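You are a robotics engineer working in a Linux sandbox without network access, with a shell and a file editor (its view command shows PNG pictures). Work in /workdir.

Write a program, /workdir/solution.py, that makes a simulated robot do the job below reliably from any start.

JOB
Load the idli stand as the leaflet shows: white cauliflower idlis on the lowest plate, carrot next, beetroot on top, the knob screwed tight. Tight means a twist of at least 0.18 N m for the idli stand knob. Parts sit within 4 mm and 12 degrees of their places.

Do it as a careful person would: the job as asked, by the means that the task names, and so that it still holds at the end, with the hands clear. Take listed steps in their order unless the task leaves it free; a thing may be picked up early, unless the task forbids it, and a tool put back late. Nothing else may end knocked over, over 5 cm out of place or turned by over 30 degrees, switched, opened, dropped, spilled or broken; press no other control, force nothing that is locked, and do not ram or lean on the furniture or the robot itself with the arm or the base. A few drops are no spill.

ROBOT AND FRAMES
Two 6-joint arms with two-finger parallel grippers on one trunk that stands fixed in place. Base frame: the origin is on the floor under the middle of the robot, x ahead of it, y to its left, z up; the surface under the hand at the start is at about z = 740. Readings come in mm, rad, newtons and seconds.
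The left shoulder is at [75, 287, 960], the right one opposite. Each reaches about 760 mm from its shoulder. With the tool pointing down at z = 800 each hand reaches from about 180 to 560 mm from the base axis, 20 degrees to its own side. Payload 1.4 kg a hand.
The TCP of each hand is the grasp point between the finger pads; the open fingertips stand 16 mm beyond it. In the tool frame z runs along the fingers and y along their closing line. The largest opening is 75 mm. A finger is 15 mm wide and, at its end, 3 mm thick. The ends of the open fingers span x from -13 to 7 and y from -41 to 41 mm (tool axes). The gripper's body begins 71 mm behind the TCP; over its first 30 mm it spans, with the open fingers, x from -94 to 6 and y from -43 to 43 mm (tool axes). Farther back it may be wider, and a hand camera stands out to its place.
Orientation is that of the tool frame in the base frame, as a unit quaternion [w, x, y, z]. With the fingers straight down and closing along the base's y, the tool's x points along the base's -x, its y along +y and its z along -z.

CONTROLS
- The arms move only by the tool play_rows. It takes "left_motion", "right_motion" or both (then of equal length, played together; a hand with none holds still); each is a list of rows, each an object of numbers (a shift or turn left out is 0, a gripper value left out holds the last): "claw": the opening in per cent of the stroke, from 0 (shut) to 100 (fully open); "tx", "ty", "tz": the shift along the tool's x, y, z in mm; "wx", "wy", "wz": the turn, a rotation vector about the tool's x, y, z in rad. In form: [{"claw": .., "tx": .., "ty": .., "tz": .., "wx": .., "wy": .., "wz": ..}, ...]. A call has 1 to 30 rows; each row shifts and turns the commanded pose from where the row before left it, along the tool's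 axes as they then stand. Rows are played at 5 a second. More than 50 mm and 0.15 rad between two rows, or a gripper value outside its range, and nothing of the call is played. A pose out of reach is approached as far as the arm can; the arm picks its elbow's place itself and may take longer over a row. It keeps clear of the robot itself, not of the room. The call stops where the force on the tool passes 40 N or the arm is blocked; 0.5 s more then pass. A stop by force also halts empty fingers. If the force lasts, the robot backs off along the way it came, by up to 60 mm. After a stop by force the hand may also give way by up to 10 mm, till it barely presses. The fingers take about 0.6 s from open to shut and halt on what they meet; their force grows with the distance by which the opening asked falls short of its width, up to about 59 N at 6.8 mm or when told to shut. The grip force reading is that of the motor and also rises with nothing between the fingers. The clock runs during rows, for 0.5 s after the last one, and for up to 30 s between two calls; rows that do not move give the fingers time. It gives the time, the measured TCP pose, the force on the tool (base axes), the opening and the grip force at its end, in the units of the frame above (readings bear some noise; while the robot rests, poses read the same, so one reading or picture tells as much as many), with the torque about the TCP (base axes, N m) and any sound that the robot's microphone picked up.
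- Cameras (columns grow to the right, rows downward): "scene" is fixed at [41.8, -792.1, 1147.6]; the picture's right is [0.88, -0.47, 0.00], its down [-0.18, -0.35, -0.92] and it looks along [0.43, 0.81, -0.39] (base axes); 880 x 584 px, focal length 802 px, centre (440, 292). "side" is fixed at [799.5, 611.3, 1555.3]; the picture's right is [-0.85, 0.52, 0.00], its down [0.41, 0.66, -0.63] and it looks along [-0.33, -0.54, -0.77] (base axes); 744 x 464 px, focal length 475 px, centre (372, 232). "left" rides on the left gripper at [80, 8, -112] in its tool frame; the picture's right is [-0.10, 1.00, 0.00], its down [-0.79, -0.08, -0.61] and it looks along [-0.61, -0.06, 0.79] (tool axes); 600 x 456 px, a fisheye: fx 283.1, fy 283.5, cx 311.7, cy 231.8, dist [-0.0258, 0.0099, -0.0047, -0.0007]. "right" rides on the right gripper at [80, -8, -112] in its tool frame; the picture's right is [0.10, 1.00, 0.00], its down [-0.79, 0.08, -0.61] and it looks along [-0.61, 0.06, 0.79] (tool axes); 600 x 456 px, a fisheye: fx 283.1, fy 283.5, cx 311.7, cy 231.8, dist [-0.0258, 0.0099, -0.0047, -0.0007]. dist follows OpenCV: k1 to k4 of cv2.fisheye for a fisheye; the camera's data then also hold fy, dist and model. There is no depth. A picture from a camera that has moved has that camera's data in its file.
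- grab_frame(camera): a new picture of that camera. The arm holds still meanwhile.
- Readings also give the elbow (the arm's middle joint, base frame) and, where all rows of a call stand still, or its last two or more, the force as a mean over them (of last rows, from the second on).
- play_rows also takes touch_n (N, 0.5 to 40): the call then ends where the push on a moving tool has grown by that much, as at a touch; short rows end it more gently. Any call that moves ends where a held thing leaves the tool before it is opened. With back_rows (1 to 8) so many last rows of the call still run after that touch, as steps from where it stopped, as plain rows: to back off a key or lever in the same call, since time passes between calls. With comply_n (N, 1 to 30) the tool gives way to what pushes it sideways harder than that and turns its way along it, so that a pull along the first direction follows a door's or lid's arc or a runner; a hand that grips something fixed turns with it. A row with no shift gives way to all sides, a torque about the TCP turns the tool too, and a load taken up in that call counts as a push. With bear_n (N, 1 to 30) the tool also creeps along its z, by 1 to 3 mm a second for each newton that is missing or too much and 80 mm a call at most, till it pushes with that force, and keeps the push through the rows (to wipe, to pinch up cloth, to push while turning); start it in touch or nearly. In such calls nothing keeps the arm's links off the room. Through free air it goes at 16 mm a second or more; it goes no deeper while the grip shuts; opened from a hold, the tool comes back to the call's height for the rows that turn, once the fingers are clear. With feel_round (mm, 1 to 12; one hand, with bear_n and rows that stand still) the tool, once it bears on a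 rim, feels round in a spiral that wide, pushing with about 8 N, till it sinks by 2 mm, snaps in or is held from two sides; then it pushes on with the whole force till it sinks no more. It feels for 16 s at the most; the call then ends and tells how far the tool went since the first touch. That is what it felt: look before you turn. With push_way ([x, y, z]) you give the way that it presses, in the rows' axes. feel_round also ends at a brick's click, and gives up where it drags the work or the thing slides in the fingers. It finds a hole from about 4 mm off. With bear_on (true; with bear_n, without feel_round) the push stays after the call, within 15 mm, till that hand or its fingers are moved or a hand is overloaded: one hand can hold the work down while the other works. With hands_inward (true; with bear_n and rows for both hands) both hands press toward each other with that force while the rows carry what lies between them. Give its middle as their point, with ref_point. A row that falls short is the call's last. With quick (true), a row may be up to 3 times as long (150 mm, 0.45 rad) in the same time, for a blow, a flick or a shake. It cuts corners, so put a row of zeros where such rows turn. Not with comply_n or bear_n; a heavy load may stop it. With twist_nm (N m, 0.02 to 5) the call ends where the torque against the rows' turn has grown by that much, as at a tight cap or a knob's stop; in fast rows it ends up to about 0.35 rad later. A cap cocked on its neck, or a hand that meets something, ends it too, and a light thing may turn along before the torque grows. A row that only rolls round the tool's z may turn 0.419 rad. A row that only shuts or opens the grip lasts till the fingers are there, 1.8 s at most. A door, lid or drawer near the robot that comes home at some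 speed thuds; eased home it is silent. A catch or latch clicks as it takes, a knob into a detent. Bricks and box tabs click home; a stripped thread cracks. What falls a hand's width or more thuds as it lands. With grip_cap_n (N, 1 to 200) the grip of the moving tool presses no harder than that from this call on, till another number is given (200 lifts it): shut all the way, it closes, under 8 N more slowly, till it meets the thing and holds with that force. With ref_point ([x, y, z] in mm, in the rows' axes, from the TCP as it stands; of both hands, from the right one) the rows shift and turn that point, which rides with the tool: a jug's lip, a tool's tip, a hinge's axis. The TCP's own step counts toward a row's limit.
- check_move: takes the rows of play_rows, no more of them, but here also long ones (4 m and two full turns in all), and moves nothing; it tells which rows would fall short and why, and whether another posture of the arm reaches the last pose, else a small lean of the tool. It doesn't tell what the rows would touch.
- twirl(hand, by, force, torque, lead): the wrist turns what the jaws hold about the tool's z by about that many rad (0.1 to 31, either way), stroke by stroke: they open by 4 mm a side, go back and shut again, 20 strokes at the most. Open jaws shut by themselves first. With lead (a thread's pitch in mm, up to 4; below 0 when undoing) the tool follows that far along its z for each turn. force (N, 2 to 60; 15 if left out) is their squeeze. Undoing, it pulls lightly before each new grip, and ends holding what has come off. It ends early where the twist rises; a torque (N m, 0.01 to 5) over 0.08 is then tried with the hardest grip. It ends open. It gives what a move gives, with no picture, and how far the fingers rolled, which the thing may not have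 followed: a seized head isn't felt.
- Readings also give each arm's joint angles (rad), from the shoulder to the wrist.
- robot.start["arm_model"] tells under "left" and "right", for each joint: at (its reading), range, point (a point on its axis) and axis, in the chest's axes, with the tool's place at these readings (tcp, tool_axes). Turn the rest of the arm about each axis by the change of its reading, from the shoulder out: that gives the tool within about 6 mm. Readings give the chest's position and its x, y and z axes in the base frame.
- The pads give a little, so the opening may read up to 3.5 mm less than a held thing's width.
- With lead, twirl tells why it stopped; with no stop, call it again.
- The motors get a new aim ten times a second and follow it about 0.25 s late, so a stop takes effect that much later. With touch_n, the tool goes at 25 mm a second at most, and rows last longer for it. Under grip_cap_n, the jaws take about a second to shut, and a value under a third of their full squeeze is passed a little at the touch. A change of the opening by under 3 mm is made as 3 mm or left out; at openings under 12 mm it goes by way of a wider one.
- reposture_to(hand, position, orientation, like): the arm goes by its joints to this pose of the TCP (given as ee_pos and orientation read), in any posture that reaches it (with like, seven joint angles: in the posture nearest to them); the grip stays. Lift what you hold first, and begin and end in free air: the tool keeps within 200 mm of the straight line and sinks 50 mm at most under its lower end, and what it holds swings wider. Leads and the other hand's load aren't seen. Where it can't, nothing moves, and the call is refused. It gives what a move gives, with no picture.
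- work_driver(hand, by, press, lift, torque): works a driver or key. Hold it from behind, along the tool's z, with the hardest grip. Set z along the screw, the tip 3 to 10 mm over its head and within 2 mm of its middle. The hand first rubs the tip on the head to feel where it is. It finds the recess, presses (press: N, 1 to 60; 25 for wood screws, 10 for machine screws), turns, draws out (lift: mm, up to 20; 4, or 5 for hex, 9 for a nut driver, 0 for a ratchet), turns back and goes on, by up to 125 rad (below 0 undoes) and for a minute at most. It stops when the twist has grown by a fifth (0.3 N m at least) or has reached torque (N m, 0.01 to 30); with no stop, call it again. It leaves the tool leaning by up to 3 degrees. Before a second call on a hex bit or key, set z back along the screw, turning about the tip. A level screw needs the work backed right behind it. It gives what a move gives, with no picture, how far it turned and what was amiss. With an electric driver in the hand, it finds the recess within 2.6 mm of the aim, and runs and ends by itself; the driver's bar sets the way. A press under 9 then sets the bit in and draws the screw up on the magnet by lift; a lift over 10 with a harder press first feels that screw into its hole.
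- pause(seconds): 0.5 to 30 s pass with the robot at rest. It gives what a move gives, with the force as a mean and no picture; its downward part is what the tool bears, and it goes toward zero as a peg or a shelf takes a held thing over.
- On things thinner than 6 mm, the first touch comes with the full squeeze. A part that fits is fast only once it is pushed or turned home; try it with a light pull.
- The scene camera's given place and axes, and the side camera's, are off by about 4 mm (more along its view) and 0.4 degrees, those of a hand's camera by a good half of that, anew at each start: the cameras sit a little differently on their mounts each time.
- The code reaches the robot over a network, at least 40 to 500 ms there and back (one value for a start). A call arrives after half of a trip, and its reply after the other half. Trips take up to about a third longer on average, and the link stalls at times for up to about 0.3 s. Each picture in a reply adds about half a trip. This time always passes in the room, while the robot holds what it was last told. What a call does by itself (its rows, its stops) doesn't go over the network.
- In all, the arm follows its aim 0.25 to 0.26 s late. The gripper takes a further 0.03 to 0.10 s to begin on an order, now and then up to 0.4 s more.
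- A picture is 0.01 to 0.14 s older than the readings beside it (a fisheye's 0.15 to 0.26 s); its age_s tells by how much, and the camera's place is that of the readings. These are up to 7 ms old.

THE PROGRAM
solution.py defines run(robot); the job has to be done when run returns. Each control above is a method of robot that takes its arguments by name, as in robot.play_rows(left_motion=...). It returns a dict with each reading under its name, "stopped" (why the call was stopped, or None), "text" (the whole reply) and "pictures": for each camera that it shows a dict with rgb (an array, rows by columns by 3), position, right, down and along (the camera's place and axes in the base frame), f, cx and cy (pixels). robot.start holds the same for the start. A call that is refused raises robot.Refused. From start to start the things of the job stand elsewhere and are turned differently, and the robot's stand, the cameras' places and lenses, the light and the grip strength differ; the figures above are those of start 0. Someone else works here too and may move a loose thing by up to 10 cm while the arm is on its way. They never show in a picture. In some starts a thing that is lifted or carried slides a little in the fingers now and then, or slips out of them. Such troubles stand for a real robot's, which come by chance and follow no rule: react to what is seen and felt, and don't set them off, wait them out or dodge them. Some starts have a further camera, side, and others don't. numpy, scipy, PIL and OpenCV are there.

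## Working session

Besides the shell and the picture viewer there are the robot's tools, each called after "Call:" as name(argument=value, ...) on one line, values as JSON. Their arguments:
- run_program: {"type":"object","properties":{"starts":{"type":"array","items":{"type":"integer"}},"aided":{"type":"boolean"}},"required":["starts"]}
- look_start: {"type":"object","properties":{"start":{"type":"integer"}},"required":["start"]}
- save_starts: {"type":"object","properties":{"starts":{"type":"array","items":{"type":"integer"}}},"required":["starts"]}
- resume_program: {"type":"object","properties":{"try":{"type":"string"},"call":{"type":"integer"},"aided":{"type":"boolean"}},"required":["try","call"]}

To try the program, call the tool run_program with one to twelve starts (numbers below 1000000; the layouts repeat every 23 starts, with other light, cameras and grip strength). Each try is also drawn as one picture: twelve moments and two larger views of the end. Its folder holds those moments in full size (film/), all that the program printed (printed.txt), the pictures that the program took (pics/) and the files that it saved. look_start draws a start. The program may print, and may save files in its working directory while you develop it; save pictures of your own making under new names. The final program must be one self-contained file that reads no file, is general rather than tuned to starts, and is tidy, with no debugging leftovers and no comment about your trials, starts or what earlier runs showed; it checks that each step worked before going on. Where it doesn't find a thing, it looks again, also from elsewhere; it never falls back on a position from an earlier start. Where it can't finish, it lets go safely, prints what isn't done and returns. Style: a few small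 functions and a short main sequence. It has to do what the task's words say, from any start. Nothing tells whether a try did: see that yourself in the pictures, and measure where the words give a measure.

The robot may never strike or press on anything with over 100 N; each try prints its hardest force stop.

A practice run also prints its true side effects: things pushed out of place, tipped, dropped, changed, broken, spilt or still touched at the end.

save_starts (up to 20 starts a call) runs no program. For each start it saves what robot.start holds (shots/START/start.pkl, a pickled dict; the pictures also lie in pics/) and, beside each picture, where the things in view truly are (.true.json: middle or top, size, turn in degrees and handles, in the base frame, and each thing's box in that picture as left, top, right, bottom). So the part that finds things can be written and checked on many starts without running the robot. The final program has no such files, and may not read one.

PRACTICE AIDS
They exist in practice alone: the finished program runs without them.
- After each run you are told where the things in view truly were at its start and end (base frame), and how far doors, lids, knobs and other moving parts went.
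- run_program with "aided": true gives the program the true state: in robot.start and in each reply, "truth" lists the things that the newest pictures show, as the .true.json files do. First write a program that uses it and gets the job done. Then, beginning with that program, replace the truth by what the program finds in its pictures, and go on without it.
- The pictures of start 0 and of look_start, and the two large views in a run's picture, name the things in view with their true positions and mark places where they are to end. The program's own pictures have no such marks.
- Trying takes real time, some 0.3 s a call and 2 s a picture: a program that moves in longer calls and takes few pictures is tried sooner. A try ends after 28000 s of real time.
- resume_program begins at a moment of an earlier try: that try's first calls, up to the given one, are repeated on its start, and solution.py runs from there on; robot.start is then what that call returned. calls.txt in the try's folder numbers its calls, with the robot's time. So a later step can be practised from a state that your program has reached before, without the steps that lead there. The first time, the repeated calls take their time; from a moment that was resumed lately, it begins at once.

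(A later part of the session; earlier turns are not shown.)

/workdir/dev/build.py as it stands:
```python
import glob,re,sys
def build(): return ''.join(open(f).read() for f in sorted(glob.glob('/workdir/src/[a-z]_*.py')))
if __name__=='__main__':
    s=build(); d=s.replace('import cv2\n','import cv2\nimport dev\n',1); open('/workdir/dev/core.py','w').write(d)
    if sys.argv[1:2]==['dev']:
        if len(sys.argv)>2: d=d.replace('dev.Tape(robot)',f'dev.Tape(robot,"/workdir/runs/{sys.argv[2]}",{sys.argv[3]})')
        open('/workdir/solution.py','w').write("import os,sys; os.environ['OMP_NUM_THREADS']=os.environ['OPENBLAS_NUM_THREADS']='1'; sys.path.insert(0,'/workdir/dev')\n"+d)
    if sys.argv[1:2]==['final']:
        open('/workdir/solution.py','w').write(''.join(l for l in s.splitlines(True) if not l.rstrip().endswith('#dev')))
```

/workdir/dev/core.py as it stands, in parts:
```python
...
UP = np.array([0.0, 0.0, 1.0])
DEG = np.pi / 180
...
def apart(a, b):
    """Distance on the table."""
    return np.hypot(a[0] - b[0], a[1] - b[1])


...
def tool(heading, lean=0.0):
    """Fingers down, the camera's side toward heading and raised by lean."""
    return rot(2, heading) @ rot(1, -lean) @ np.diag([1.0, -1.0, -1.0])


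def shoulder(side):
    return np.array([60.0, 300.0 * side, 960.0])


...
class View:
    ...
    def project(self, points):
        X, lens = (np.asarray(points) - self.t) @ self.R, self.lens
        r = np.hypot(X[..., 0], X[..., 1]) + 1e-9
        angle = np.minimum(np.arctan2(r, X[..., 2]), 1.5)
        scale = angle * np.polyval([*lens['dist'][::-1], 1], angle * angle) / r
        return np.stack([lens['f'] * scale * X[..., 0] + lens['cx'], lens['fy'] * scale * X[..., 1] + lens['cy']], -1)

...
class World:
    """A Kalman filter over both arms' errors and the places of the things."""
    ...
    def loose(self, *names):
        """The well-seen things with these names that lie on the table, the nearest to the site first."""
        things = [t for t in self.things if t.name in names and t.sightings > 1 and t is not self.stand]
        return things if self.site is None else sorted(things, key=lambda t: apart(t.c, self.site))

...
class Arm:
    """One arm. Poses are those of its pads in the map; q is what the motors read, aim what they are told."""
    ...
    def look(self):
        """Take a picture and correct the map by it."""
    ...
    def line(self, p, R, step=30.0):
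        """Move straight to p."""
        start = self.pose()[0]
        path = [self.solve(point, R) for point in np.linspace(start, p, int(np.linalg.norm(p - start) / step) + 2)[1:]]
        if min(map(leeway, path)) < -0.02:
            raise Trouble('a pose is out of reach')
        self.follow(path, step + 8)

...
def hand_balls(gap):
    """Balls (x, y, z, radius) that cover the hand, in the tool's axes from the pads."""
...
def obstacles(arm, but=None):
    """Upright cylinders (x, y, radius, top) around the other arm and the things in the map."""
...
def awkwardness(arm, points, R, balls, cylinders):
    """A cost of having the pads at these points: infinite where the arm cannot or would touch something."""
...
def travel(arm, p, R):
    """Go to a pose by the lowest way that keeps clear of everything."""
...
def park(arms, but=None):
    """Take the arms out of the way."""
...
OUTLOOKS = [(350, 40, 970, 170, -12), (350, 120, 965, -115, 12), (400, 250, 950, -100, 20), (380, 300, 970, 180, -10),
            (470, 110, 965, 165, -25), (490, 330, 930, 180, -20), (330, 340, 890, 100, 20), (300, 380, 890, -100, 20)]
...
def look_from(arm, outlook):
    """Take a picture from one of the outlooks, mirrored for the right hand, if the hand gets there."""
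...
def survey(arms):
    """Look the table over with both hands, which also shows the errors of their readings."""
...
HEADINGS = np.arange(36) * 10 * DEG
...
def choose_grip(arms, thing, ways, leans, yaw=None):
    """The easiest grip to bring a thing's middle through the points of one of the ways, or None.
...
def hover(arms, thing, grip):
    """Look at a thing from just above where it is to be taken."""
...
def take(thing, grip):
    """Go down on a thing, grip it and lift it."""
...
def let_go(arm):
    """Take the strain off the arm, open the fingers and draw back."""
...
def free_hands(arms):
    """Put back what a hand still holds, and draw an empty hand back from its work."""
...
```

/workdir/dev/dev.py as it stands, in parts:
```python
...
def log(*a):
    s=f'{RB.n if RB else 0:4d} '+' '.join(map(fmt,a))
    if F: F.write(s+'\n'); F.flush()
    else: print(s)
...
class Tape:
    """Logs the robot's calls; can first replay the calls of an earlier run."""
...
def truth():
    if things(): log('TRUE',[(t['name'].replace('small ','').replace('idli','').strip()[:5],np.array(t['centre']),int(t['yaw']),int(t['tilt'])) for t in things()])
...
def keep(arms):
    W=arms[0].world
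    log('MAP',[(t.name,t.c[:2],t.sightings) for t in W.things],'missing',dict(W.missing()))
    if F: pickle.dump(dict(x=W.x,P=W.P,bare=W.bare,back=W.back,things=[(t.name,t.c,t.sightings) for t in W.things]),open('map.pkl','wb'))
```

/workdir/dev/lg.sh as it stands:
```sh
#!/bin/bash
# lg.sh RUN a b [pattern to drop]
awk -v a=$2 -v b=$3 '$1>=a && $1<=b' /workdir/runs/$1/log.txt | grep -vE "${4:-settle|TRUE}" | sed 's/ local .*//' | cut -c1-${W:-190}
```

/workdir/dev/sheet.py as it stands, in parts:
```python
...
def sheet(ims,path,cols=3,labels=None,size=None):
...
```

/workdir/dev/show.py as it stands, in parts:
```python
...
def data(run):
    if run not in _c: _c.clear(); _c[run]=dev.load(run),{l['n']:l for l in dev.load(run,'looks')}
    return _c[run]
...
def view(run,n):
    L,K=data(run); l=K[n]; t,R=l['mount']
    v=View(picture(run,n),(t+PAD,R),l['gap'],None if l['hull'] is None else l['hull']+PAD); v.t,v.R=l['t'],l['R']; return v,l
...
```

View /workdir/tmp/a.png

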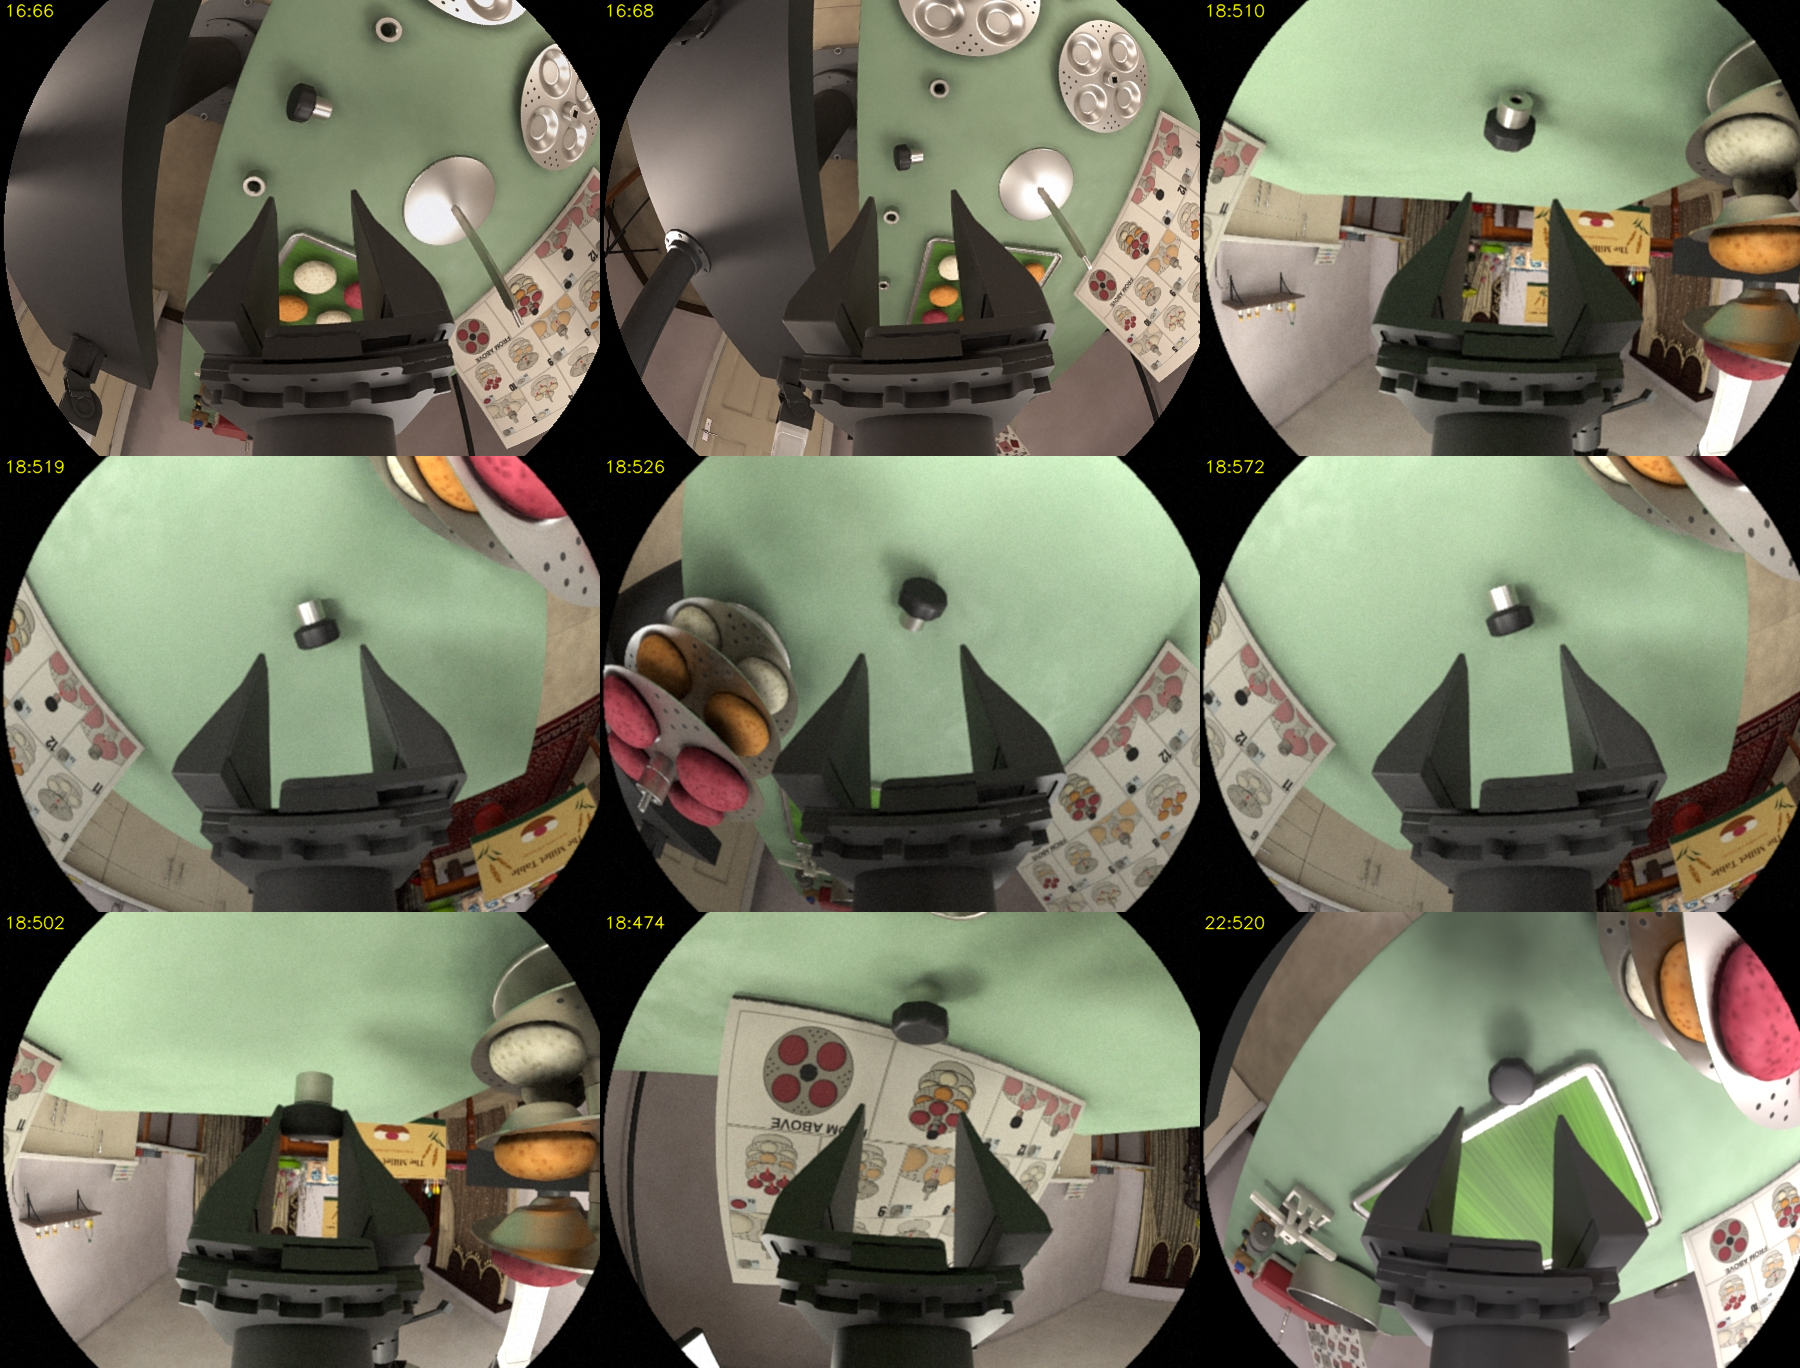

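```bash
cd /workdir/runs; for r in 013_start* 014_start*; do echo "== $r"; grep -E "TROUBLE|GIVEN|STOPPED" $r/log.txt | cut -c1-130 | head -7; done
```

```text
== 013_start0
  97 TROUBLE foot the fingers did not close squarely on the foot
== 013_start1
  42 STOPPED stopped in row 3 (right hand): the arm was blocked; the commanded pose is now the measured one
  44 TROUBLE foot stopped in row 3 (right hand): the arm was blocked; the commanded pose is now the measured one
  67 TROUBLE foot the fingers did not close squarely on the foot
 241 TROUBLE plate the plate is not where it was
 344 TROUBLE spacer the spacer is not where it was
 345 TROUBLE spacer a pose is out of reach
 346 TROUBLE spacer a pose is out of reach
== 013_start10
  78 TROUBLE foot the fingers did not close squarely on the foot
 442 TROUBLE plate the plate sticks on the rod
 545 TROUBLE beetroot the idli is not where it was
 593 TROUBLE knob the knob is not where it was
 603 TROUBLE knob the knob is not where it was
 613 TROUBLE knob the knob is not where it was
 623 TROUBLE knob the knob is not where it was
== 013_start11
  90 TROUBLE foot the fingers did not close squarely on the foot
  96 TROUBLE foot the foot is not where it was
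 106 TROUBLE foot the foot is not where it was
 126 TROUBLE foot the foot is not where it was put
 169 TROUBLE plate the spacer is not where it was
 175 TROUBLE plate the spacer is not where it was
 181 TROUBLE plate the spacer is not where it was
== 013_start2
  75 TROUBLE foot the fingers did not close squarely on the foot
 141 TROUBLE plate a pose is out of reach
 184 TROUBLE plate a pose is out of reach
 218 TROUBLE plate a pose is out of reach
 257 TROUBLE plate a pose is out of reach
 295 TROUBLE plate a pose is out of reach
 336 TROUBLE plate a pose is out of reach
== 013_start3
  97 TROUBLE foot the fingers did not close squarely on the foot
 211 STOPPED stopped in row 4 (right hand): the held thing left the tool; the commanded pose is now the measured one
 213 TROUBLE white the idli slipped out of the fingers
 281 TROUBLE plate the plate is not where it was
 372 STOPPED stopped in row 2 (right hand): the held thing left the tool; the commanded pose is now the measured one
 374 TROUBLE carrot the idli slipped out of the fingers
 470 STOPPED stopped in row 6 (right hand): the held thing left the tool; the commanded pose is now the measured one
== 013_start4
  91 TROUBLE foot the foot is not where it was
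 111 TROUBLE foot the fingers did not close squarely on the foot
 182 TROUBLE white the idli is not where it was
 224 TROUBLE white the fingers did not close squarely on the idli
 327 TROUBLE white the fingers did not close squarely on the idli
 429 TROUBLE white the fingers did not close squarely on the idli
 537 TROUBLE white the fingers did not close squarely on the idli
== 013_start5
== 013_start6
 194 TROUBLE white the idli is not where it was put
 301 TROUBLE carrot the idli is not where it was
 307 TROUBLE carrot the idli is not where it was
 313 TROUBLE carrot the idli is not where it was
 319 TROUBLE carrot the idli is not where it was
 325 TROUBLE carrot the idli is not where it was
 331 TROUBLE carrot the idli is not where it was
== 013_start7
 104 TROUBLE foot the fingers did not close squarely on the foot
 168 TROUBLE plate the plate sticks on the rod
 311 TROUBLE white the idli is not where it was put
 317 TROUBLE white the idli is not where it was
 382 TROUBLE white there is no white to be seen
 444 TROUBLE white there is no white to be seen
 506 TROUBLE white there is no white to be seen
== 013_start8
== 013_start9
  97 TROUBLE foot the fingers did not close squarely on the foot
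 245 TROUBLE spacer the spacer is not where it was
 721 TROUBLE knob a pose is out of reach
 786 TROUBLE knob there is no knob to be seen
 848 TROUBLE knob there is no knob to be seen
 910 TROUBLE knob there is no knob to be seen
 972 TROUBLE knob there is no knob to be seen
== 014_start12
 143 TROUBLE foot the fingers did not close squarely on the foot
== 014_start13
  91 TROUBLE foot the fingers did not close squarely on the foot
 194 STOPPED stopped in row 7 (right hand): the held thing left the tool; the commanded pose is now the measured one
 196 TROUBLE white the idli slipped out of the fingers
== 014_start14
 315 STOPPED stopped in row 3 (right hand): the held thing left the tool; the commanded pose is now the measured one
 317 TROUBLE carrot the idli slipped out of the fingers
 326 TROUBLE carrot the idli does not show where it was
== 014_start15
 143 TROUBLE foot the fingers did not close squarely on the foot
== 014_start16
  61 STOPPED stopped in row 4 (left hand): the held thing left the tool; the commanded pose is now the measured one
  63 TROUBLE foot the knob slipped out of the fingers
 171 TROUBLE foot the fingers did not close squarely on the foot
 550 STOPPED stopped in row 4 (right hand): the held thing left the tool; the commanded pose is now the measured one
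 552 TROUBLE beetroot the idli slipped out of the fingers
 710 TROUBLE knob there is no knob to be seen
 772 TROUBLE knob there is no knob to be seen
== 014_start17
 115 TROUBLE foot the fingers did not close squarely on the spacer
 149 TROUBLE foot the fingers did not close squarely on the foot
== 014_start18
 475 TROUBLE knob the knob does not show where it was
 482 TROUBLE knob the knob does not show where it was
 489 TROUBLE knob the knob does not show where it was
 520 TROUBLE knob the knob does not show where it was
 527 TROUBLE knob the knob does not show where it was
 552 TROUBLE knob the knob does not show where it was
 573 TROUBLE knob the knob does not show where it was
== 014_start19
  81 TROUBLE foot the fingers did not close squarely on the foot
== 014_start20
== 014_start21
 104 TROUBLE foot the fingers did not close squarely on the foot
 497 TROUBLE spacer the fingers did not close squarely on the spacer
== 014_start22
 333 STOPPED stopped in row 4 (right hand): the held thing left the tool; the commanded pose is now the measured one
 335 TROUBLE spacer the spacer slipped out of the fingers
 488 STOPPED stopped in row 2 (right hand): the force on the tool passed its limit at 40 N (the readings are from after the stop);
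 490 TROUBLE knob stopped in row 2 (right hand): the force on the tool passed its limit at 40 N (the readings are from after the s
 521 TROUBLE knob the knob does not show where it was
== 014_start4
  79 TROUBLE foot the fingers did not close squarely on the foot
 498 TROUBLE knob the knob is out of reach
 498 TROUBLE knob the knob is out of reach
 498 TROUBLE knob the knob is out of reach
 498 TROUBLE knob the knob is out of reach
 498 TROUBLE knob the knob is out of reach
 498 TROUBLE knob the knob is out of reach
```

```bash
cd /workdir; dev/lg.sh 014_start18 488 512 TRUE; echo; dev/lg.sh 014_start22 470 495 TRUE; cat > tmp/calls.py <<'EOF'
import sys; sys.path.insert(0,'/workdir/dev')
from show import *
run='/workdir/runs/'+sys.argv[1]; L,K=data(run)
for n in range(int(sys.argv[2]),int(sys.argv[3])+1):
    e=L[n]; r=e['r']; kw=e['kw']
    if e['name']=='grab_frame': print(n,'look'); continue
    h=kw.get('hand') or ('left' if 'left_motion' in kw else 'right')
    rows=kw.get(h+'_motion',[])
    print(n,e['name'][:4],h,len(rows),'step',[round(float(np.linalg.norm([x['tx'],x['ty'],x['tz']])),1) for x in rows][:8],'pos',np.array(r[h+'_ee_pos']),'F',np.array(r[h+'_wrist_force']),'gap',r[h+'_finger_gap'],(r.get('stopped') or '')[:40])
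EOF
python3 tmp/calls.py 014_start18 494 510; python3 tmp/calls.py 014_start22 476 490
```

```text
 489   look 120 right [665.4 -78.7 819. ]  2
 489 TROUBLE knob the knob does not show where it was
 493   look 121 right [665.6 -78.3 863.4] k 2
 493  grip knob [666.5 -79.1 764.1] None inf
 493  grip knob [666.5 -79.1 764.1] [right [220. -48. 270.] 0] 18.14
 494   travel right [666.5 -79.1 819.1] margin 25 height 0 ends [85.54 34.85]
 496   look 122 right [666.7 -79.4 821.3] k 2
 497    settle [-1.9 -0.2  1.2] [ 0.1  0.5 -0.2]
 498    settle [-0.4 -0.1  0.4] [ 0.1 -0.1 -0.3]
 499  gripped knob 31.50 [-0.3 -0.5  0.4]
 501   look 123 right [665.3 -79.5 816. ]  1
 501   travel right [468.  143.5 819.4] margin 25 height 0 ends [43.52 28.63]
 503   look 124 right [463.6 139.3 813.1]  1
 504    settle [-1.9 -2.7 -4.9] [-0.7  0.9 -0.2]
 505    settle [-1.2 -1.3 -4.1] [-0.4  0.2  0.1]
 506    settle [-1.8 -1.1 -2.5] [-0.2  0.2  0.1]
 511   look 125 right [469.6 144.1 814.2]  2
 511   travel right [350. -40. 970.] margin 25 height 900 ends [24.79 77.16]

 470    settle [-0.1 -0.4 -1.6] [-0.1  0.  -0.1]
 471  lower 898.00 [ 0.2 -0.5 -2. ] 20.50
 472  lower 882.00 [ 0.  -0.4  2. ] 20.50
 473  lower 882.00 [-0.  -0.4  1.8] 20.50
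 477   look 118 right [311.9 -12.8 934.5] p 2
 477 DONE 2 left; t 675.20
 477  grip knob [600.  -65.2 764.2] None inf
 477  grip knob [600.  -65.2 764.2] [right [210. -30. 220.] 0] 3.90
 478   travel right [600.  -65.2 819.2] margin 25 height 965 ends [20.57 35.30]
 480   look 119 right [602.1 -65.3 820.8] k 2
 481    settle [-0.8 -0.2 -0.9] [-0.2 -0.  -0.3]
 482  gripped knob 31.80 [-0.3 -0.1 -2.5]
 484   look 120 right [598.5 -66.4 815.1]  1
 484   travel right [ 327.8 -184.2  816.5] margin 25 height 0 ends [46.48 31.39]
 486   look 121 right [ 328.2 -186.3  815.6]  1
 487    settle [-2.5 -2.5 -0.5] [-0.2  0.5 -0.1]
 488    settle [-2.3  0.2 -0.3] [0.6 0.5 0.3]
 488 STOPPED stopped in row 2 (right hand): the force on the tool passed its limit at 40 N (the readings are from after the stop); the commanded pose is now the measured one
 488 TEXT play_rows [stops so far: 1, the hardest at 40 N stopped in row 2 (right hand): the force on the tool passed its limit at 40 N (the readings are from after the stop); the commanded 
 489 TEXT reposture_to [stops so far: 1, the hardest at 40 N]
 490 TROUBLE knob stopped in row 2 (right hand): the force on the tool passed its limit at 40 N (the readings are from after the stop); the commanded pose is now the measured one
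 490 TEXT play_rows [stops so far: 1, the hardest at 40 N]
 491   travel right [599.7 -65.4 816.5] margin 25 height 0 ends [29.93 45.72]
 491 TEXT play_rows [stops so far: 1, the hardest at 40 N]
 493   look 122 right [598.2 -67.  815.3]  1
 493 TEXT play_rows [stops so far: 1, the hardest at 40 N]
 494    settle [-1.7  0.3 -1.3] [-0.1  0.2 -0.2]
 494 TEXT play_rows [stops so far: 1, the hardest at 40 N]
 495 TEXT play_rows [stops so far: 1, the hardest at 40 N]
494 play right 7 step [14.6, 13.7, 12.7, 11.8, 10.9, 9.9, 0.0] pos [662.2 -87.3 822.3] F [-1.   0.1  1.5] gap 50.1 
495 look
496 play right 3 step [28.8, 28.6, 0.0] pos [658.4 -84.5 765.2] F [-0.6  0.   2.5] gap 50.1 
497 play right 2 step [8.7, 0.0] pos [660.5 -84.3 764.6] F [-0.5 -0.5 -0.7] gap 50.1 
498 play right 1 step [0.0] pos [660.6 -84.4 764.2] F [-0.3 -0.2  0.2] gap 31.5 
499 play right 4 step [22.9, 22.9, 27.9, 0.0] pos [659.1 -85.  816.1] F [ 5.8  1.4 -2.5] gap 31.2 
500 look
501 play right 10 step [33.5, 33.3, 33.1, 32.9, 32.8, 32.6, 32.4, 32.2] pos [464.3 127.4 818.9] F [ 1.8  0.3 -1.2] gap 31.2 
502 look
503 play right 4 step [23.0, 22.9, 18.0, 0.0] pos [466.5 128.8 770.2] F [-7.7 -6.2  1.2] gap 31.2 
504 play right 2 step [13.7, 0.0] pos [467.8 130.5 771.7] F [ 1.8  2.2 -1.9] gap 31.5 
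505 play right 2 step [6.4, 0.0] pos [468.5 128.5 772.8] F [ 5.2  3.2 -3.1] gap 31.2 
506 play right 2 step [26.6, 0.0] pos [472.2 130.5 771.1] F [-2.6 -2.5  1.2] gap 31.2 
507 play right 2 step [3.5, 0.0] pos [472.3 130.5 771.2] F [-2.1 -1.5  0.7] gap 31.5 
508 play right 1 step [0.0] pos [472.5 130.4 771.1] F [-1.7 -1.4  0.4] gap 42.6 
509 play right 5 step [0.0, 32.0, 16.6, 16.8, 0.0] pos [472.3 129.4 818.3] F [ 0.2  1.1 -2.1] gap 42.6 
510 look
476 look
477 play right 1 step [0.0] pos [309.7  -4.9 948.1] F [ 0.4  2.1 -0.7] gap 50.5 
478 play right 23 step [29.7, 13.6, 13.9, 14.1, 14.4, 14.7, 15.1, 15.5] pos [601.  -63.  836.2] F [0.7 1.2 1.9] gap 50.5 
479 look
480 play right 3 step [27.2, 28.3, 0.0] pos [597.9 -63.1 778.7] F [-7.3 -4.2  1.2] gap 50.5 
481 play right 1 step [0.0] pos [598.2 -62.5 777.2] F [-4.  -2.2  0.6] gap 31.8 
482 play right 4 step [24.4, 24.4, 28.9, 0.0] pos [599.  -67.  831.8] F [-0.4 -0.2 -2.1] gap 31.8 
483 look
484 play right 13 step [16.3, 18.1, 19.9, 21.7, 23.5, 25.2, 26.9, 28.4] pos [ 327.5 -186.4  829.3] F [ 2.9  1.6 -1.3] gap 31.8 
485 look
486 play right 3 step [32.7, 24.1, 0.0] pos [ 323.  -185.3  780.7] F [ 0.2 -0.6  1.7] gap 31.8 
487 play right 2 step [6.2, 0.0] pos [ 324.  -183.9  780.6] F [-1.1  0.6  1.6] gap 31.8 
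488 play right 2 step [12.5, 0.0] pos [ 325.3 -183.4  775.7] F [ 0.3 -1.1 -0.5] gap 31.8 stopped in row 2 (right hand): the force
489 repo right 0 step [] pos [ 325.3 -183.4  775.7] F [ 0.  -1.1  0.4] gap 31.8 
490 play right 5 step [0.0, 23.5, 16.9, 16.9, 0.0] pos [ 325.  -185.5  825.7] F [ 0.4  0.7 -2. ] gap 31.8 
```

```bash
cd /workdir; python3 dev/build.py; cat > solution.py <<'EOF'
import os,sys; os.environ['OMP_NUM_THREADS']=os.environ['OPENBLAS_NUM_THREADS']='1'; sys.path.insert(0,'/workdir/dev')
import dev
from core import *
def run(robot):
    robot=dev.Tape(robot); world=World(); arms=[Arm(robot,n,world) for n in ('left','right')]
    survey(arms); dev.keep(arms); dev.truth()
    things=world.loose('knob')+world.loose('spacer')
    rng=np.random.default_rng(int(things[0].c[0]))
    spots=[]
    for k,t in enumerate(things):
        try:
            grip=choose_grip(arms,t,[[t.c+55*UP]],(-45,-48))
            if not grip: continue
            arm=grip.arm; c=t.c.copy(); hover(arms,t,grip); take(t,grip)
            done=False
            for lean in (38,30,20):
                for h in rng.permutation(HEADINGS):
                    R=tool(h,lean*DEG); p=np.r_[c[:2],759 if t.kind=='knob' else 755]
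                    if np.isfinite(awkwardness(arm,[p,p+55*UP],R,hand_balls(45),obstacles(arm))):
                        travel(arm,p+55*UP,R); arm.line(p+10*UP,R); arm.line(p,R,3); let_go(arm); arm.look(); done=True
                        dev.log('LAID',t.kind,p,h/DEG,lean-grip.lean/DEG); break
                if done: break
            if not done: let_go(arm)
            spots.append((t.kind,c))
        except Trouble as e:
            dev.log('TROUBLE',e); free_hands(arms)
    dev.truth()
    for kind,c in spots: 
        world.things=[t for t in world.things if apart(t.c,c)>25]
    for arm in arms:
        park(arms,arm)
        for o in OUTLOOKS[:6]: look_from(arm,o)
    for kind,c in spots:
        arm=min(arms,key=lambda a:apart(shoulder(a.side),c)); park(arms,arm); arm.grip(45)
        for lean in (35,10,0,-20,-47):
            for h in rng.permutation(HEADINGS):
                R=tool(h,lean*DEG); p=np.r_[c[:2],810]
                if np.isfinite(awkwardness(arm,[p],R,hand_balls(45),obstacles(arm))):
                    with suppress(Trouble):
                        travel(arm,p,R); arm.look(); dev.log('VIEW',kind,c,h/DEG,lean)
                    break
    dev.truth(); park(arms)
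EOF
```

```text
(no output)
```

Call:
run_program(starts=[12,16,19], aided=true)

```text
start 12: the program ran to its end; ended at 385 s after 203 calls; force stops 0; side effects: none; picture: runs/015_start12/film.png
truly, at the start (base frame, mm): idli stand foot middle [541.0, -94.0, 825.0], turned 24.0 degrees; spacer middle [409.0, -57.0, 748.0], turned -133.0 degrees; idli plate middle [319.0, 103.0, 754.0], turned -74.0 degrees; small cauliflower idli middle [373.0, -281.0, 757.0], turned -97.0 degrees; small cauliflower idli middle [452.0, -352.0, 757.0], turned 8.0 degrees; small cauliflower idli middle [461.0, -501.0, 757.0], turned -65.0 degrees; small cauliflower idli middle [530.0, -422.0, 757.0], turned 160.0 degrees; spacer middle [406.0, -159.0, 748.0], turned -92.0 degrees; idli plate middle [519.0, 118.0, 754.0], turned -62.0 degrees; small carrot idli middle [378.0, -356.0, 757.0], turned 160.0 degrees; small carrot idli middle [387.0, -506.0, 757.0], turned -154.0 degrees; small carrot idli middle [456.0, -427.0, 757.0], turned 104.0 degrees; small carrot idli middle [521.0, -272.0, 757.0], turned -37.0 degrees; spacer middle [306.0, -119.0, 748.0], turned 172.0 degrees; idli plate middle [420.0, 285.0, 754.0], turned -105.0 degrees; small beetroot idli middle [382.0, -431.0, 757.0], turned 80.0 degrees
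truly, at the end (base frame, mm): idli stand foot middle [541.0, -94.0, 825.0], turned 24.0 degrees; spacer middle [415.0, -76.0, 748.0], turned -175.0 degrees; idli plate middle [319.0, 103.0, 754.0], turned -74.0 degrees; small cauliflower idli middle [373.0, -281.0, 757.0], turned -97.0 degrees; small cauliflower idli middle [452.0, -352.0, 757.0], turned 8.0 degrees; small cauliflower idli middle [461.0, -501.0, 757.0], turned -65.0 degrees; small cauliflower idli middle [530.0, -422.0, 757.0], turned 160.0 degrees; spacer middle [429.0, -143.0, 751.0], turned -144.0 degrees; idli plate middle [519.0, 118.0, 754.0], turned -62.0 degrees; small carrot idli middle [378.0, -356.0, 757.0], turned 160.0 degrees; small carrot idli middle [387.0, -506.0, 757.0], turned -154.0 degrees; small carrot idli middle [456.0, -427.0, 757.0], turned 104.0 degrees; small carrot idli middle [521.0, -272.0, 757.0], turned -37.0 degrees; spacer middle [306.0, -117.0, 748.0], turned 173.0 degrees; idli plate middle [420.0, 285.0, 754.0], turned -105.0 degrees; small beetroot idli middle [382.0, -431.0, 757.0], turned 80.0 degrees

start 16: the program ran to its end; ended at 341 s after 184 calls; force stops 0; side effects: none; picture: runs/015_start16/film.png
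truly, at the start (base frame, mm): idli stand foot middle [461.0, 68.0, 825.0], turned -87.0 degrees; spacer middle [250.0, 4.0, 748.0], turned 127.0 degrees; idli plate middle [322.0, 314.0, 754.0], turned -87.0 degrees; small cauliflower idli middle [356.0, -88.0, 757.0], turned -106.0 degrees; small cauliflower idli middle [423.0, -169.0, 757.0], turned -1.0 degrees; small cauliflower idli middle [409.0, -318.0, 757.0], turned -73.0 degrees; small cauliflower idli middle [490.0, -250.0, 757.0], turned 151.0 degrees; spacer middle [351.0, 74.0, 748.0], turned -13.0 degrees; idli plate middle [521.0, 254.0, 754.0], turned -68.0 degrees; small carrot idli middle [349.0, -162.0, 757.0], turned 152.0 degrees; small carrot idli middle [336.0, -312.0, 757.0], turned -163.0 degrees; small carrot idli middle [416.0, -244.0, 757.0], turned 96.0 degrees; small carrot idli middle [504.0, -101.0, 757.0], turned -46.0 degrees; spacer middle [298.0, 189.0, 748.0], turned 104.0 degrees; idli plate middle [420.0, 485.0, 754.0], turned -105.0 degrees; small beetroot idli middle [343.0, -237.0, 757.0], turned 71.0 degrees
truly, at the end (base frame, mm): idli stand foot middle [461.0, 68.0, 825.0], turned -87.0 degrees; spacer middle [268.0, 23.0, 748.0], turned 5.0 degrees; idli plate middle [322.0, 314.0, 754.0], turned -87.0 degrees; small cauliflower idli middle [356.0, -88.0, 757.0], turned -106.0 degrees; small cauliflower idli middle [423.0, -169.0, 757.0], turned -1.0 degrees; small cauliflower idli middle [409.0, -318.0, 757.0], turned -73.0 degrees; small cauliflower idli middle [490.0, -250.0, 757.0], turned 151.0 degrees; spacer middle [347.0, 74.0, 751.0], turned -21.0 degrees; idli plate middle [521.0, 254.0, 754.0], turned -68.0 degrees; small carrot idli middle [349.0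, -162.0, 757.0], turned 152.0 degrees; small carrot idli middle [336.0, -312.0, 757.0], turned -163.0 degrees; small carrot idli middle [416.0, -244.0, 757.0], turned 96.0 degrees; small carrot idli middle [504.0, -101.0, 757.0], turned -46.0 degrees; spacer middle [315.0, 178.0, 748.0], turned 166.0 degrees; idli plate middle [420.0, 485.0, 754.0], turned -105.0 degrees; small beetroot idli middle [343.0, -237.0, 757.0], turned 71.0 degrees

start 19: the program ran to its end; ended at 368 s after 191 calls; force stops 0; side effects: none; picture: runs/015_start19/film.png
truly, at the start (base frame, mm): idli stand foot middle [449.0, 10.0, 825.0], turned -91.0 degrees; spacer middle [284.0, -14.0, 748.0], turned 174.0 degrees; idli plate middle [317.0, 200.0, 754.0], turned -80.0 degrees; small cauliflower idli middle [306.0, -180.0, 757.0], turned -97.0 degrees; small cauliflower idli middle [385.0, -250.0, 757.0], turned 8.0 degrees; small cauliflower idli middle [394.0, -400.0, 757.0], turned -65.0 degrees; small cauliflower idli middle [463.0, -320.0, 757.0], turned 160.0 degrees; spacer middle [323.0, -81.0, 748.0], turned -33.0 degrees; idli plate middle [535.0, 250.0, 754.0], turned -50.0 degrees; small carrot idli middle [311.0, -254.0, 757.0], turned 160.0 degrees; small carrot idli middle [320.0, -404.0, 757.0], turned -154.0 degrees; small carrot idli middle [389.0, -325.0, 757.0], turned 104.0 degrees; small carrot idli middle [454.0, -171.0, 757.0], turned -37.0 degrees; spacer middle [611.0, -133.0, 748.0], turned -81.0 degrees; idli plate middle [420.0, 385.0, 754.0], turned -105.0 degrees; small beetroot idli middle [315.0, -329.0, 757.0], turned 80.0 degrees
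truly, at the end (base frame, mm):
```

```bash
cd /workdir; for s in 12 16 19; do echo == $s; grep -E "LAID|TROUBLE|VIEW|STOPPED" runs/015_start$s/log.txt | cut -c1-120 | awk '/VIEW/{printf "%s:%s/%s ",$1,$3,$NF; next} {print}'; echo; grep TRUE runs/015_start$s/log.txt | tail -1 | grep -oE "\[space [^]]*\] [-0-9]* [-0-9]*"; done; python3 dev/show.py 015_start12 112-140
```

```text
== 12
  53 LAID knob [344.  -61.5 759. ] 210.00 83.00
  70 LAID spacer [ 306.8 -167.9  755. ] 270.00 83.00
  87 LAID spacer [ 400.2 -162.8  755. ] 300.00 83.00
 118 LAID spacer [403.1 -61.  755. ] 90.00 83.00
149:knob/35 151:knob/10 153:knob/0 155:knob/-20 157:knob/-47 160:spacer/35 162:spacer/10 164:spacer/0 166:spacer/-20 168:spacer/-47 171:spacer/35 174:spacer/10 176:spacer/0 178:spacer/-20 180:spacer/-47 183:spacer/35 185:spacer/10 187:spacer/0 189:spacer/-20 191:spacer/-47 194:spacer/35 196:spacer/10 198:spacer/0 200:spacer/-20 202:spacer/-47 
[space [415. -76. 748.] -175 180
[space [ 429. -143.  751.] -144 90
[space [ 306. -117.  748.] 173 0
== 16
  53 LAID knob [270.8  76.9 759. ] 80.00 83.00
  67 LAID spacer [344.1  75.4 755. ] 70.00 83.00
  84 LAID spacer [290.8 190.7 755. ] 130.00 83.00
 102 LAID spacer [243.3   5.7 755. ] 240.00 83.00
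 108 TROUBLE the fingers did not close squarely on the spacer
143:knob/35 145:knob/10 147:knob/0 149:knob/-20 152:knob/-47 155:spacer/35 157:spacer/10 159:spacer/0 161:spacer/-20 163:spacer/-47 166:spacer/10 168:spacer/0 170:spacer/-20 172:spacer/-47 175:spacer/35 177:spacer/10 179:spacer/0 181:spacer/-20 183:spacer/-47 
[space [268.  23. 748.] 5 180
[space [347.  74. 751.] -21 90
[space [315. 178. 748.] 166 180
== 19
  51 LAID knob [ 581.3 -250.7  759. ] 80.00 83.00
  68 LAID spacer [ 610.3 -128.8  755. ] 80.00 83.00
  84 LAID spacer [322.9 -78.5 755. ] 30.00 75.00
 101 LAID spacer [555.5 -61.3 755. ] 90.00 75.00
 117 LAID spacer [283.1 -11.1 755. ] 240.00 83.00
146:knob/35 149:knob/10 151:knob/0 153:knob/-20 155:knob/-47 158:spacer/35 160:spacer/-47 163:spacer/35 165:spacer/10 167:spacer/0 169:spacer/-20 171:spacer/-47 174:spacer/35 177:spacer/10 179:spacer/-20 182:spacer/35 184:spacer/10 186:spacer/0 188:spacer/-20 190:spacer/-47 
[space [284. -14. 748.] 174 0
[space [323. -81. 748.] -33 0
[space [ 613. -130.  778.] 153 83
```

```bash
cd /workdir; cat > tmp/crop.py <<'EOF'
import sys; sys.path.insert(0,'/workdir/dev')
from show import *
def crop(r,n,c,size=60):
    v,l=view('/workdir/runs/'+r,n); u=v.project(np.array(c,float))
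    M=np.float32([[2.5,0,150-2.5*u[0]],[0,2.5,150-2.5*u[1]]]); return cv2.warpAffine(v.lens['rgb'],M,(300,300),flags=cv2.INTER_CUBIC)
if __name__=='__main__':
    ims=[];lab=[]
    for r,ns,c in [('015_start12',(149,151,153,155,157),(344,-61,756)),('015_start12',(171,174,176,178,180),(429,-143,751)),('015_start16',(143,145,147,149,152),(271,77,756)),('015_start16',(155,157,159,161,163),(347,74,751)),('015_start19',(146,149,151,153,155),(581,-250,756)),('015_start19',(163,165,167,169,171),(323,-81,751))]:
        for n in ns: ims.append(crop(r,n,c)); lab.append(f'{r[-2:]}:{n}')
    sheet(ims,'/workdir/tmp/a.png',5,lab,(260,260))
EOF
python3 tmp/crop.py; dev/lg.sh 015_start19 55 120 'settle|TRUE' | head -50
```

```text
  59  gripped spacer 20.40 [ 0.6 -0.3 -1.1]
  61    held [ 1.1  6.5 -1. ] 0.77
  61   look 21 right [ 609.3 -129.   802.9]  19
  61   travel right [ 610.3 -128.8  810. ] margin 25 height 0 ends [46.95 37.22]
  68   look 22 right [ 609.5 -129.6  821.4] iifiissiiS 20
  68 LAID spacer [ 610.3 -128.8  755. ] 80.00 83.00
  68  grip spacer [322.9 -78.5 754.5] [left [ 70. -45.  70.] 0] 3.82
  68   travel right [ 280. -420.  980.] margin 25 height 0 ends [39.87 101.28]
  71   travel left [322.9 -78.5 806. ] margin 25 height 900 ends [94.51 38.51]
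  73   look 23 left [322.4 -79.7 805.6] ss 20
  75  gripped spacer 21.10 [-1.3  1.  -2.1]
  77    held [-0.2  0.5  0.2] 0.78
  77   look 24 left [322.7 -79.2 804.5] s 19
  77   travel left [322.9 -78.5 810. ] margin 25 height 0 ends [40.68 5.00]
  84   look 25 left [324.8 -80.2 804.8] pisfiiiiiiii 19
  84 LAID spacer [322.9 -78.5 755. ] 30.00 75.00
  84  grip spacer [555.5 -61.3 754.9] [right [270. -45. 270.] 0] 3.79
  84   travel left [280. 420. 980.] margin 25 height 900 ends [7.65 101.29]
  87   travel right [555.5 -61.3 806.4] margin 25 height 0 ends [100.60 38.54]
  89   look 26 right [553.9 -58.5 809.7] ss 19
  92  gripped spacer 20.40 [ 0.8  1.1 -0.1]
  94    held [-4.7 -6.2  4.8] 0.79
  94   look 27 right [556.5 -63.9 806.5] s 18
  94   travel right [555.5 -61.3 810. ] margin 25 height 0 ends [63.99 56.80]
 101   look 28 right [557.  -59.9 801.6] fiisiiii 18
 101 LAID spacer [555.5 -61.3 755. ] 90.00 75.00
 101  grip spacer [283.1 -11.1 754.9] [left [ 70. -45.  70.] 0] 3.78
 101   travel right [ 280. -420.  980.] margin 25 height 0 ends [50.98 101.28]
 104   travel left [283.1 -11.1 806.4] margin 25 height 0 ends [102.05 38.53]
 106   look 29 left [279.8 -11.1 804.9] sf 18
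 108  gripped spacer 21.00 [-0.8  0.1 -0.6]
 110    held [-3.4  0.1  3.4] 0.81
 110   look 30 left [284.3 -10.9 805.6] f 17
 110   travel left [283.1 -11.1 810. ] margin 25 height 850 ends [51.04 11.86]
 117   look 31 left [281.  -10.4 803.8] iiisiiipfii 17
 117 LAID spacer [283.1 -11.1 755. ] 240.00 83.00
 117   travel left [350.  40. 970.] margin 25 height 850 ends [12.22 100.89]
 119   look 32 left [350.2  41.3 970.7] iiipifppiiiiiiiiS 17
 119   travel left [350. 120. 965.] margin 25 height 0 ends [101.13 120.76]Traceback (most recent call last):
  File "/workdir/tmp/crop.py", line 9, in <module>
    for n in ns: ims.append(crop(r,n,c)); lab.append(f'{r[-2:]}:{n}')
                            ~~~~^^^^^^^
  File "/workdir/tmp/crop.py", line 4, in crop
    v,l=view('/workdir/runs/'+r,n); u=v.project(np.array(c,float))
        ~~~~^^^^^^^^^^^^^^^^^^^^^^
  File "/workdir/dev/show.py", line 12, in view
    L,K=data(run); l=K[n]; t,R=l['mount']
                     ~^^^
KeyError: 149
```

View /workdir/tmp/a.png

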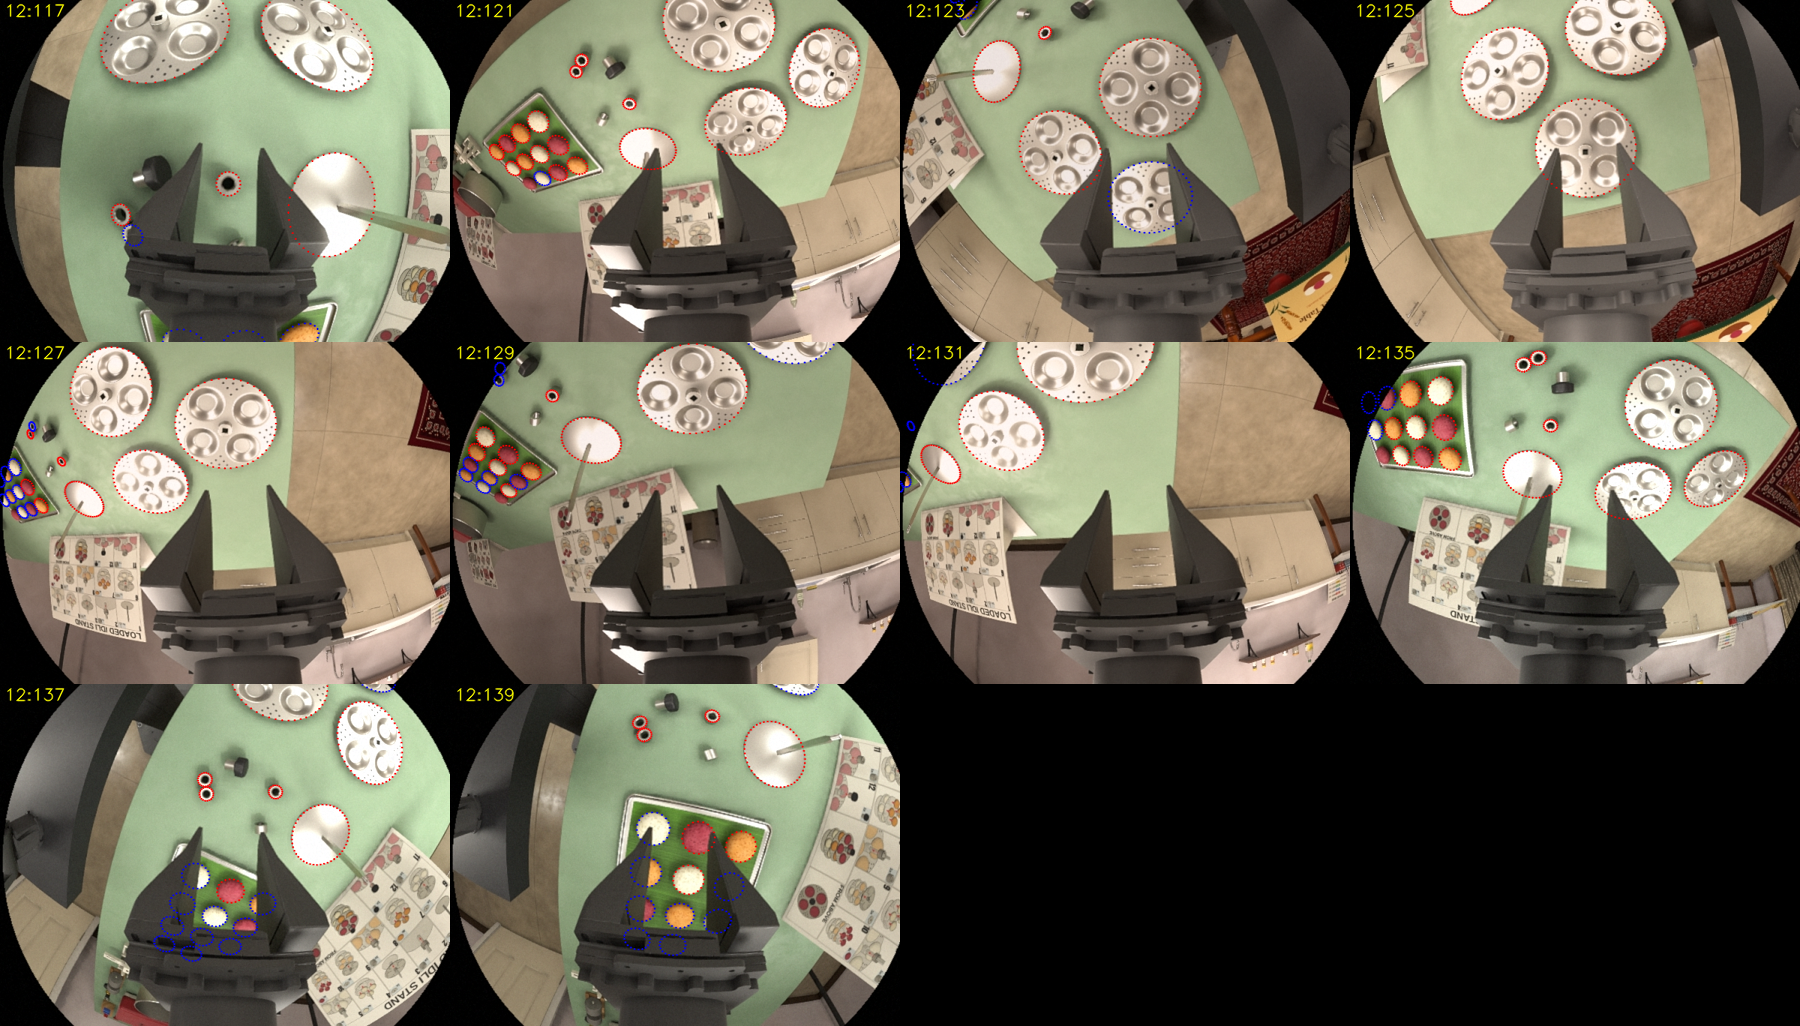

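```bash
cd /workdir; sed -i 's/crop(r,n,c)); lab.append(f.{r\[-2:\]}:{n}.)/crop(r,n-1,c)); lab.append(f"{r[-2:]}:{n-1}")/' tmp/crop.py; python3 tmp/crop.py
```

```text
(no output)
```

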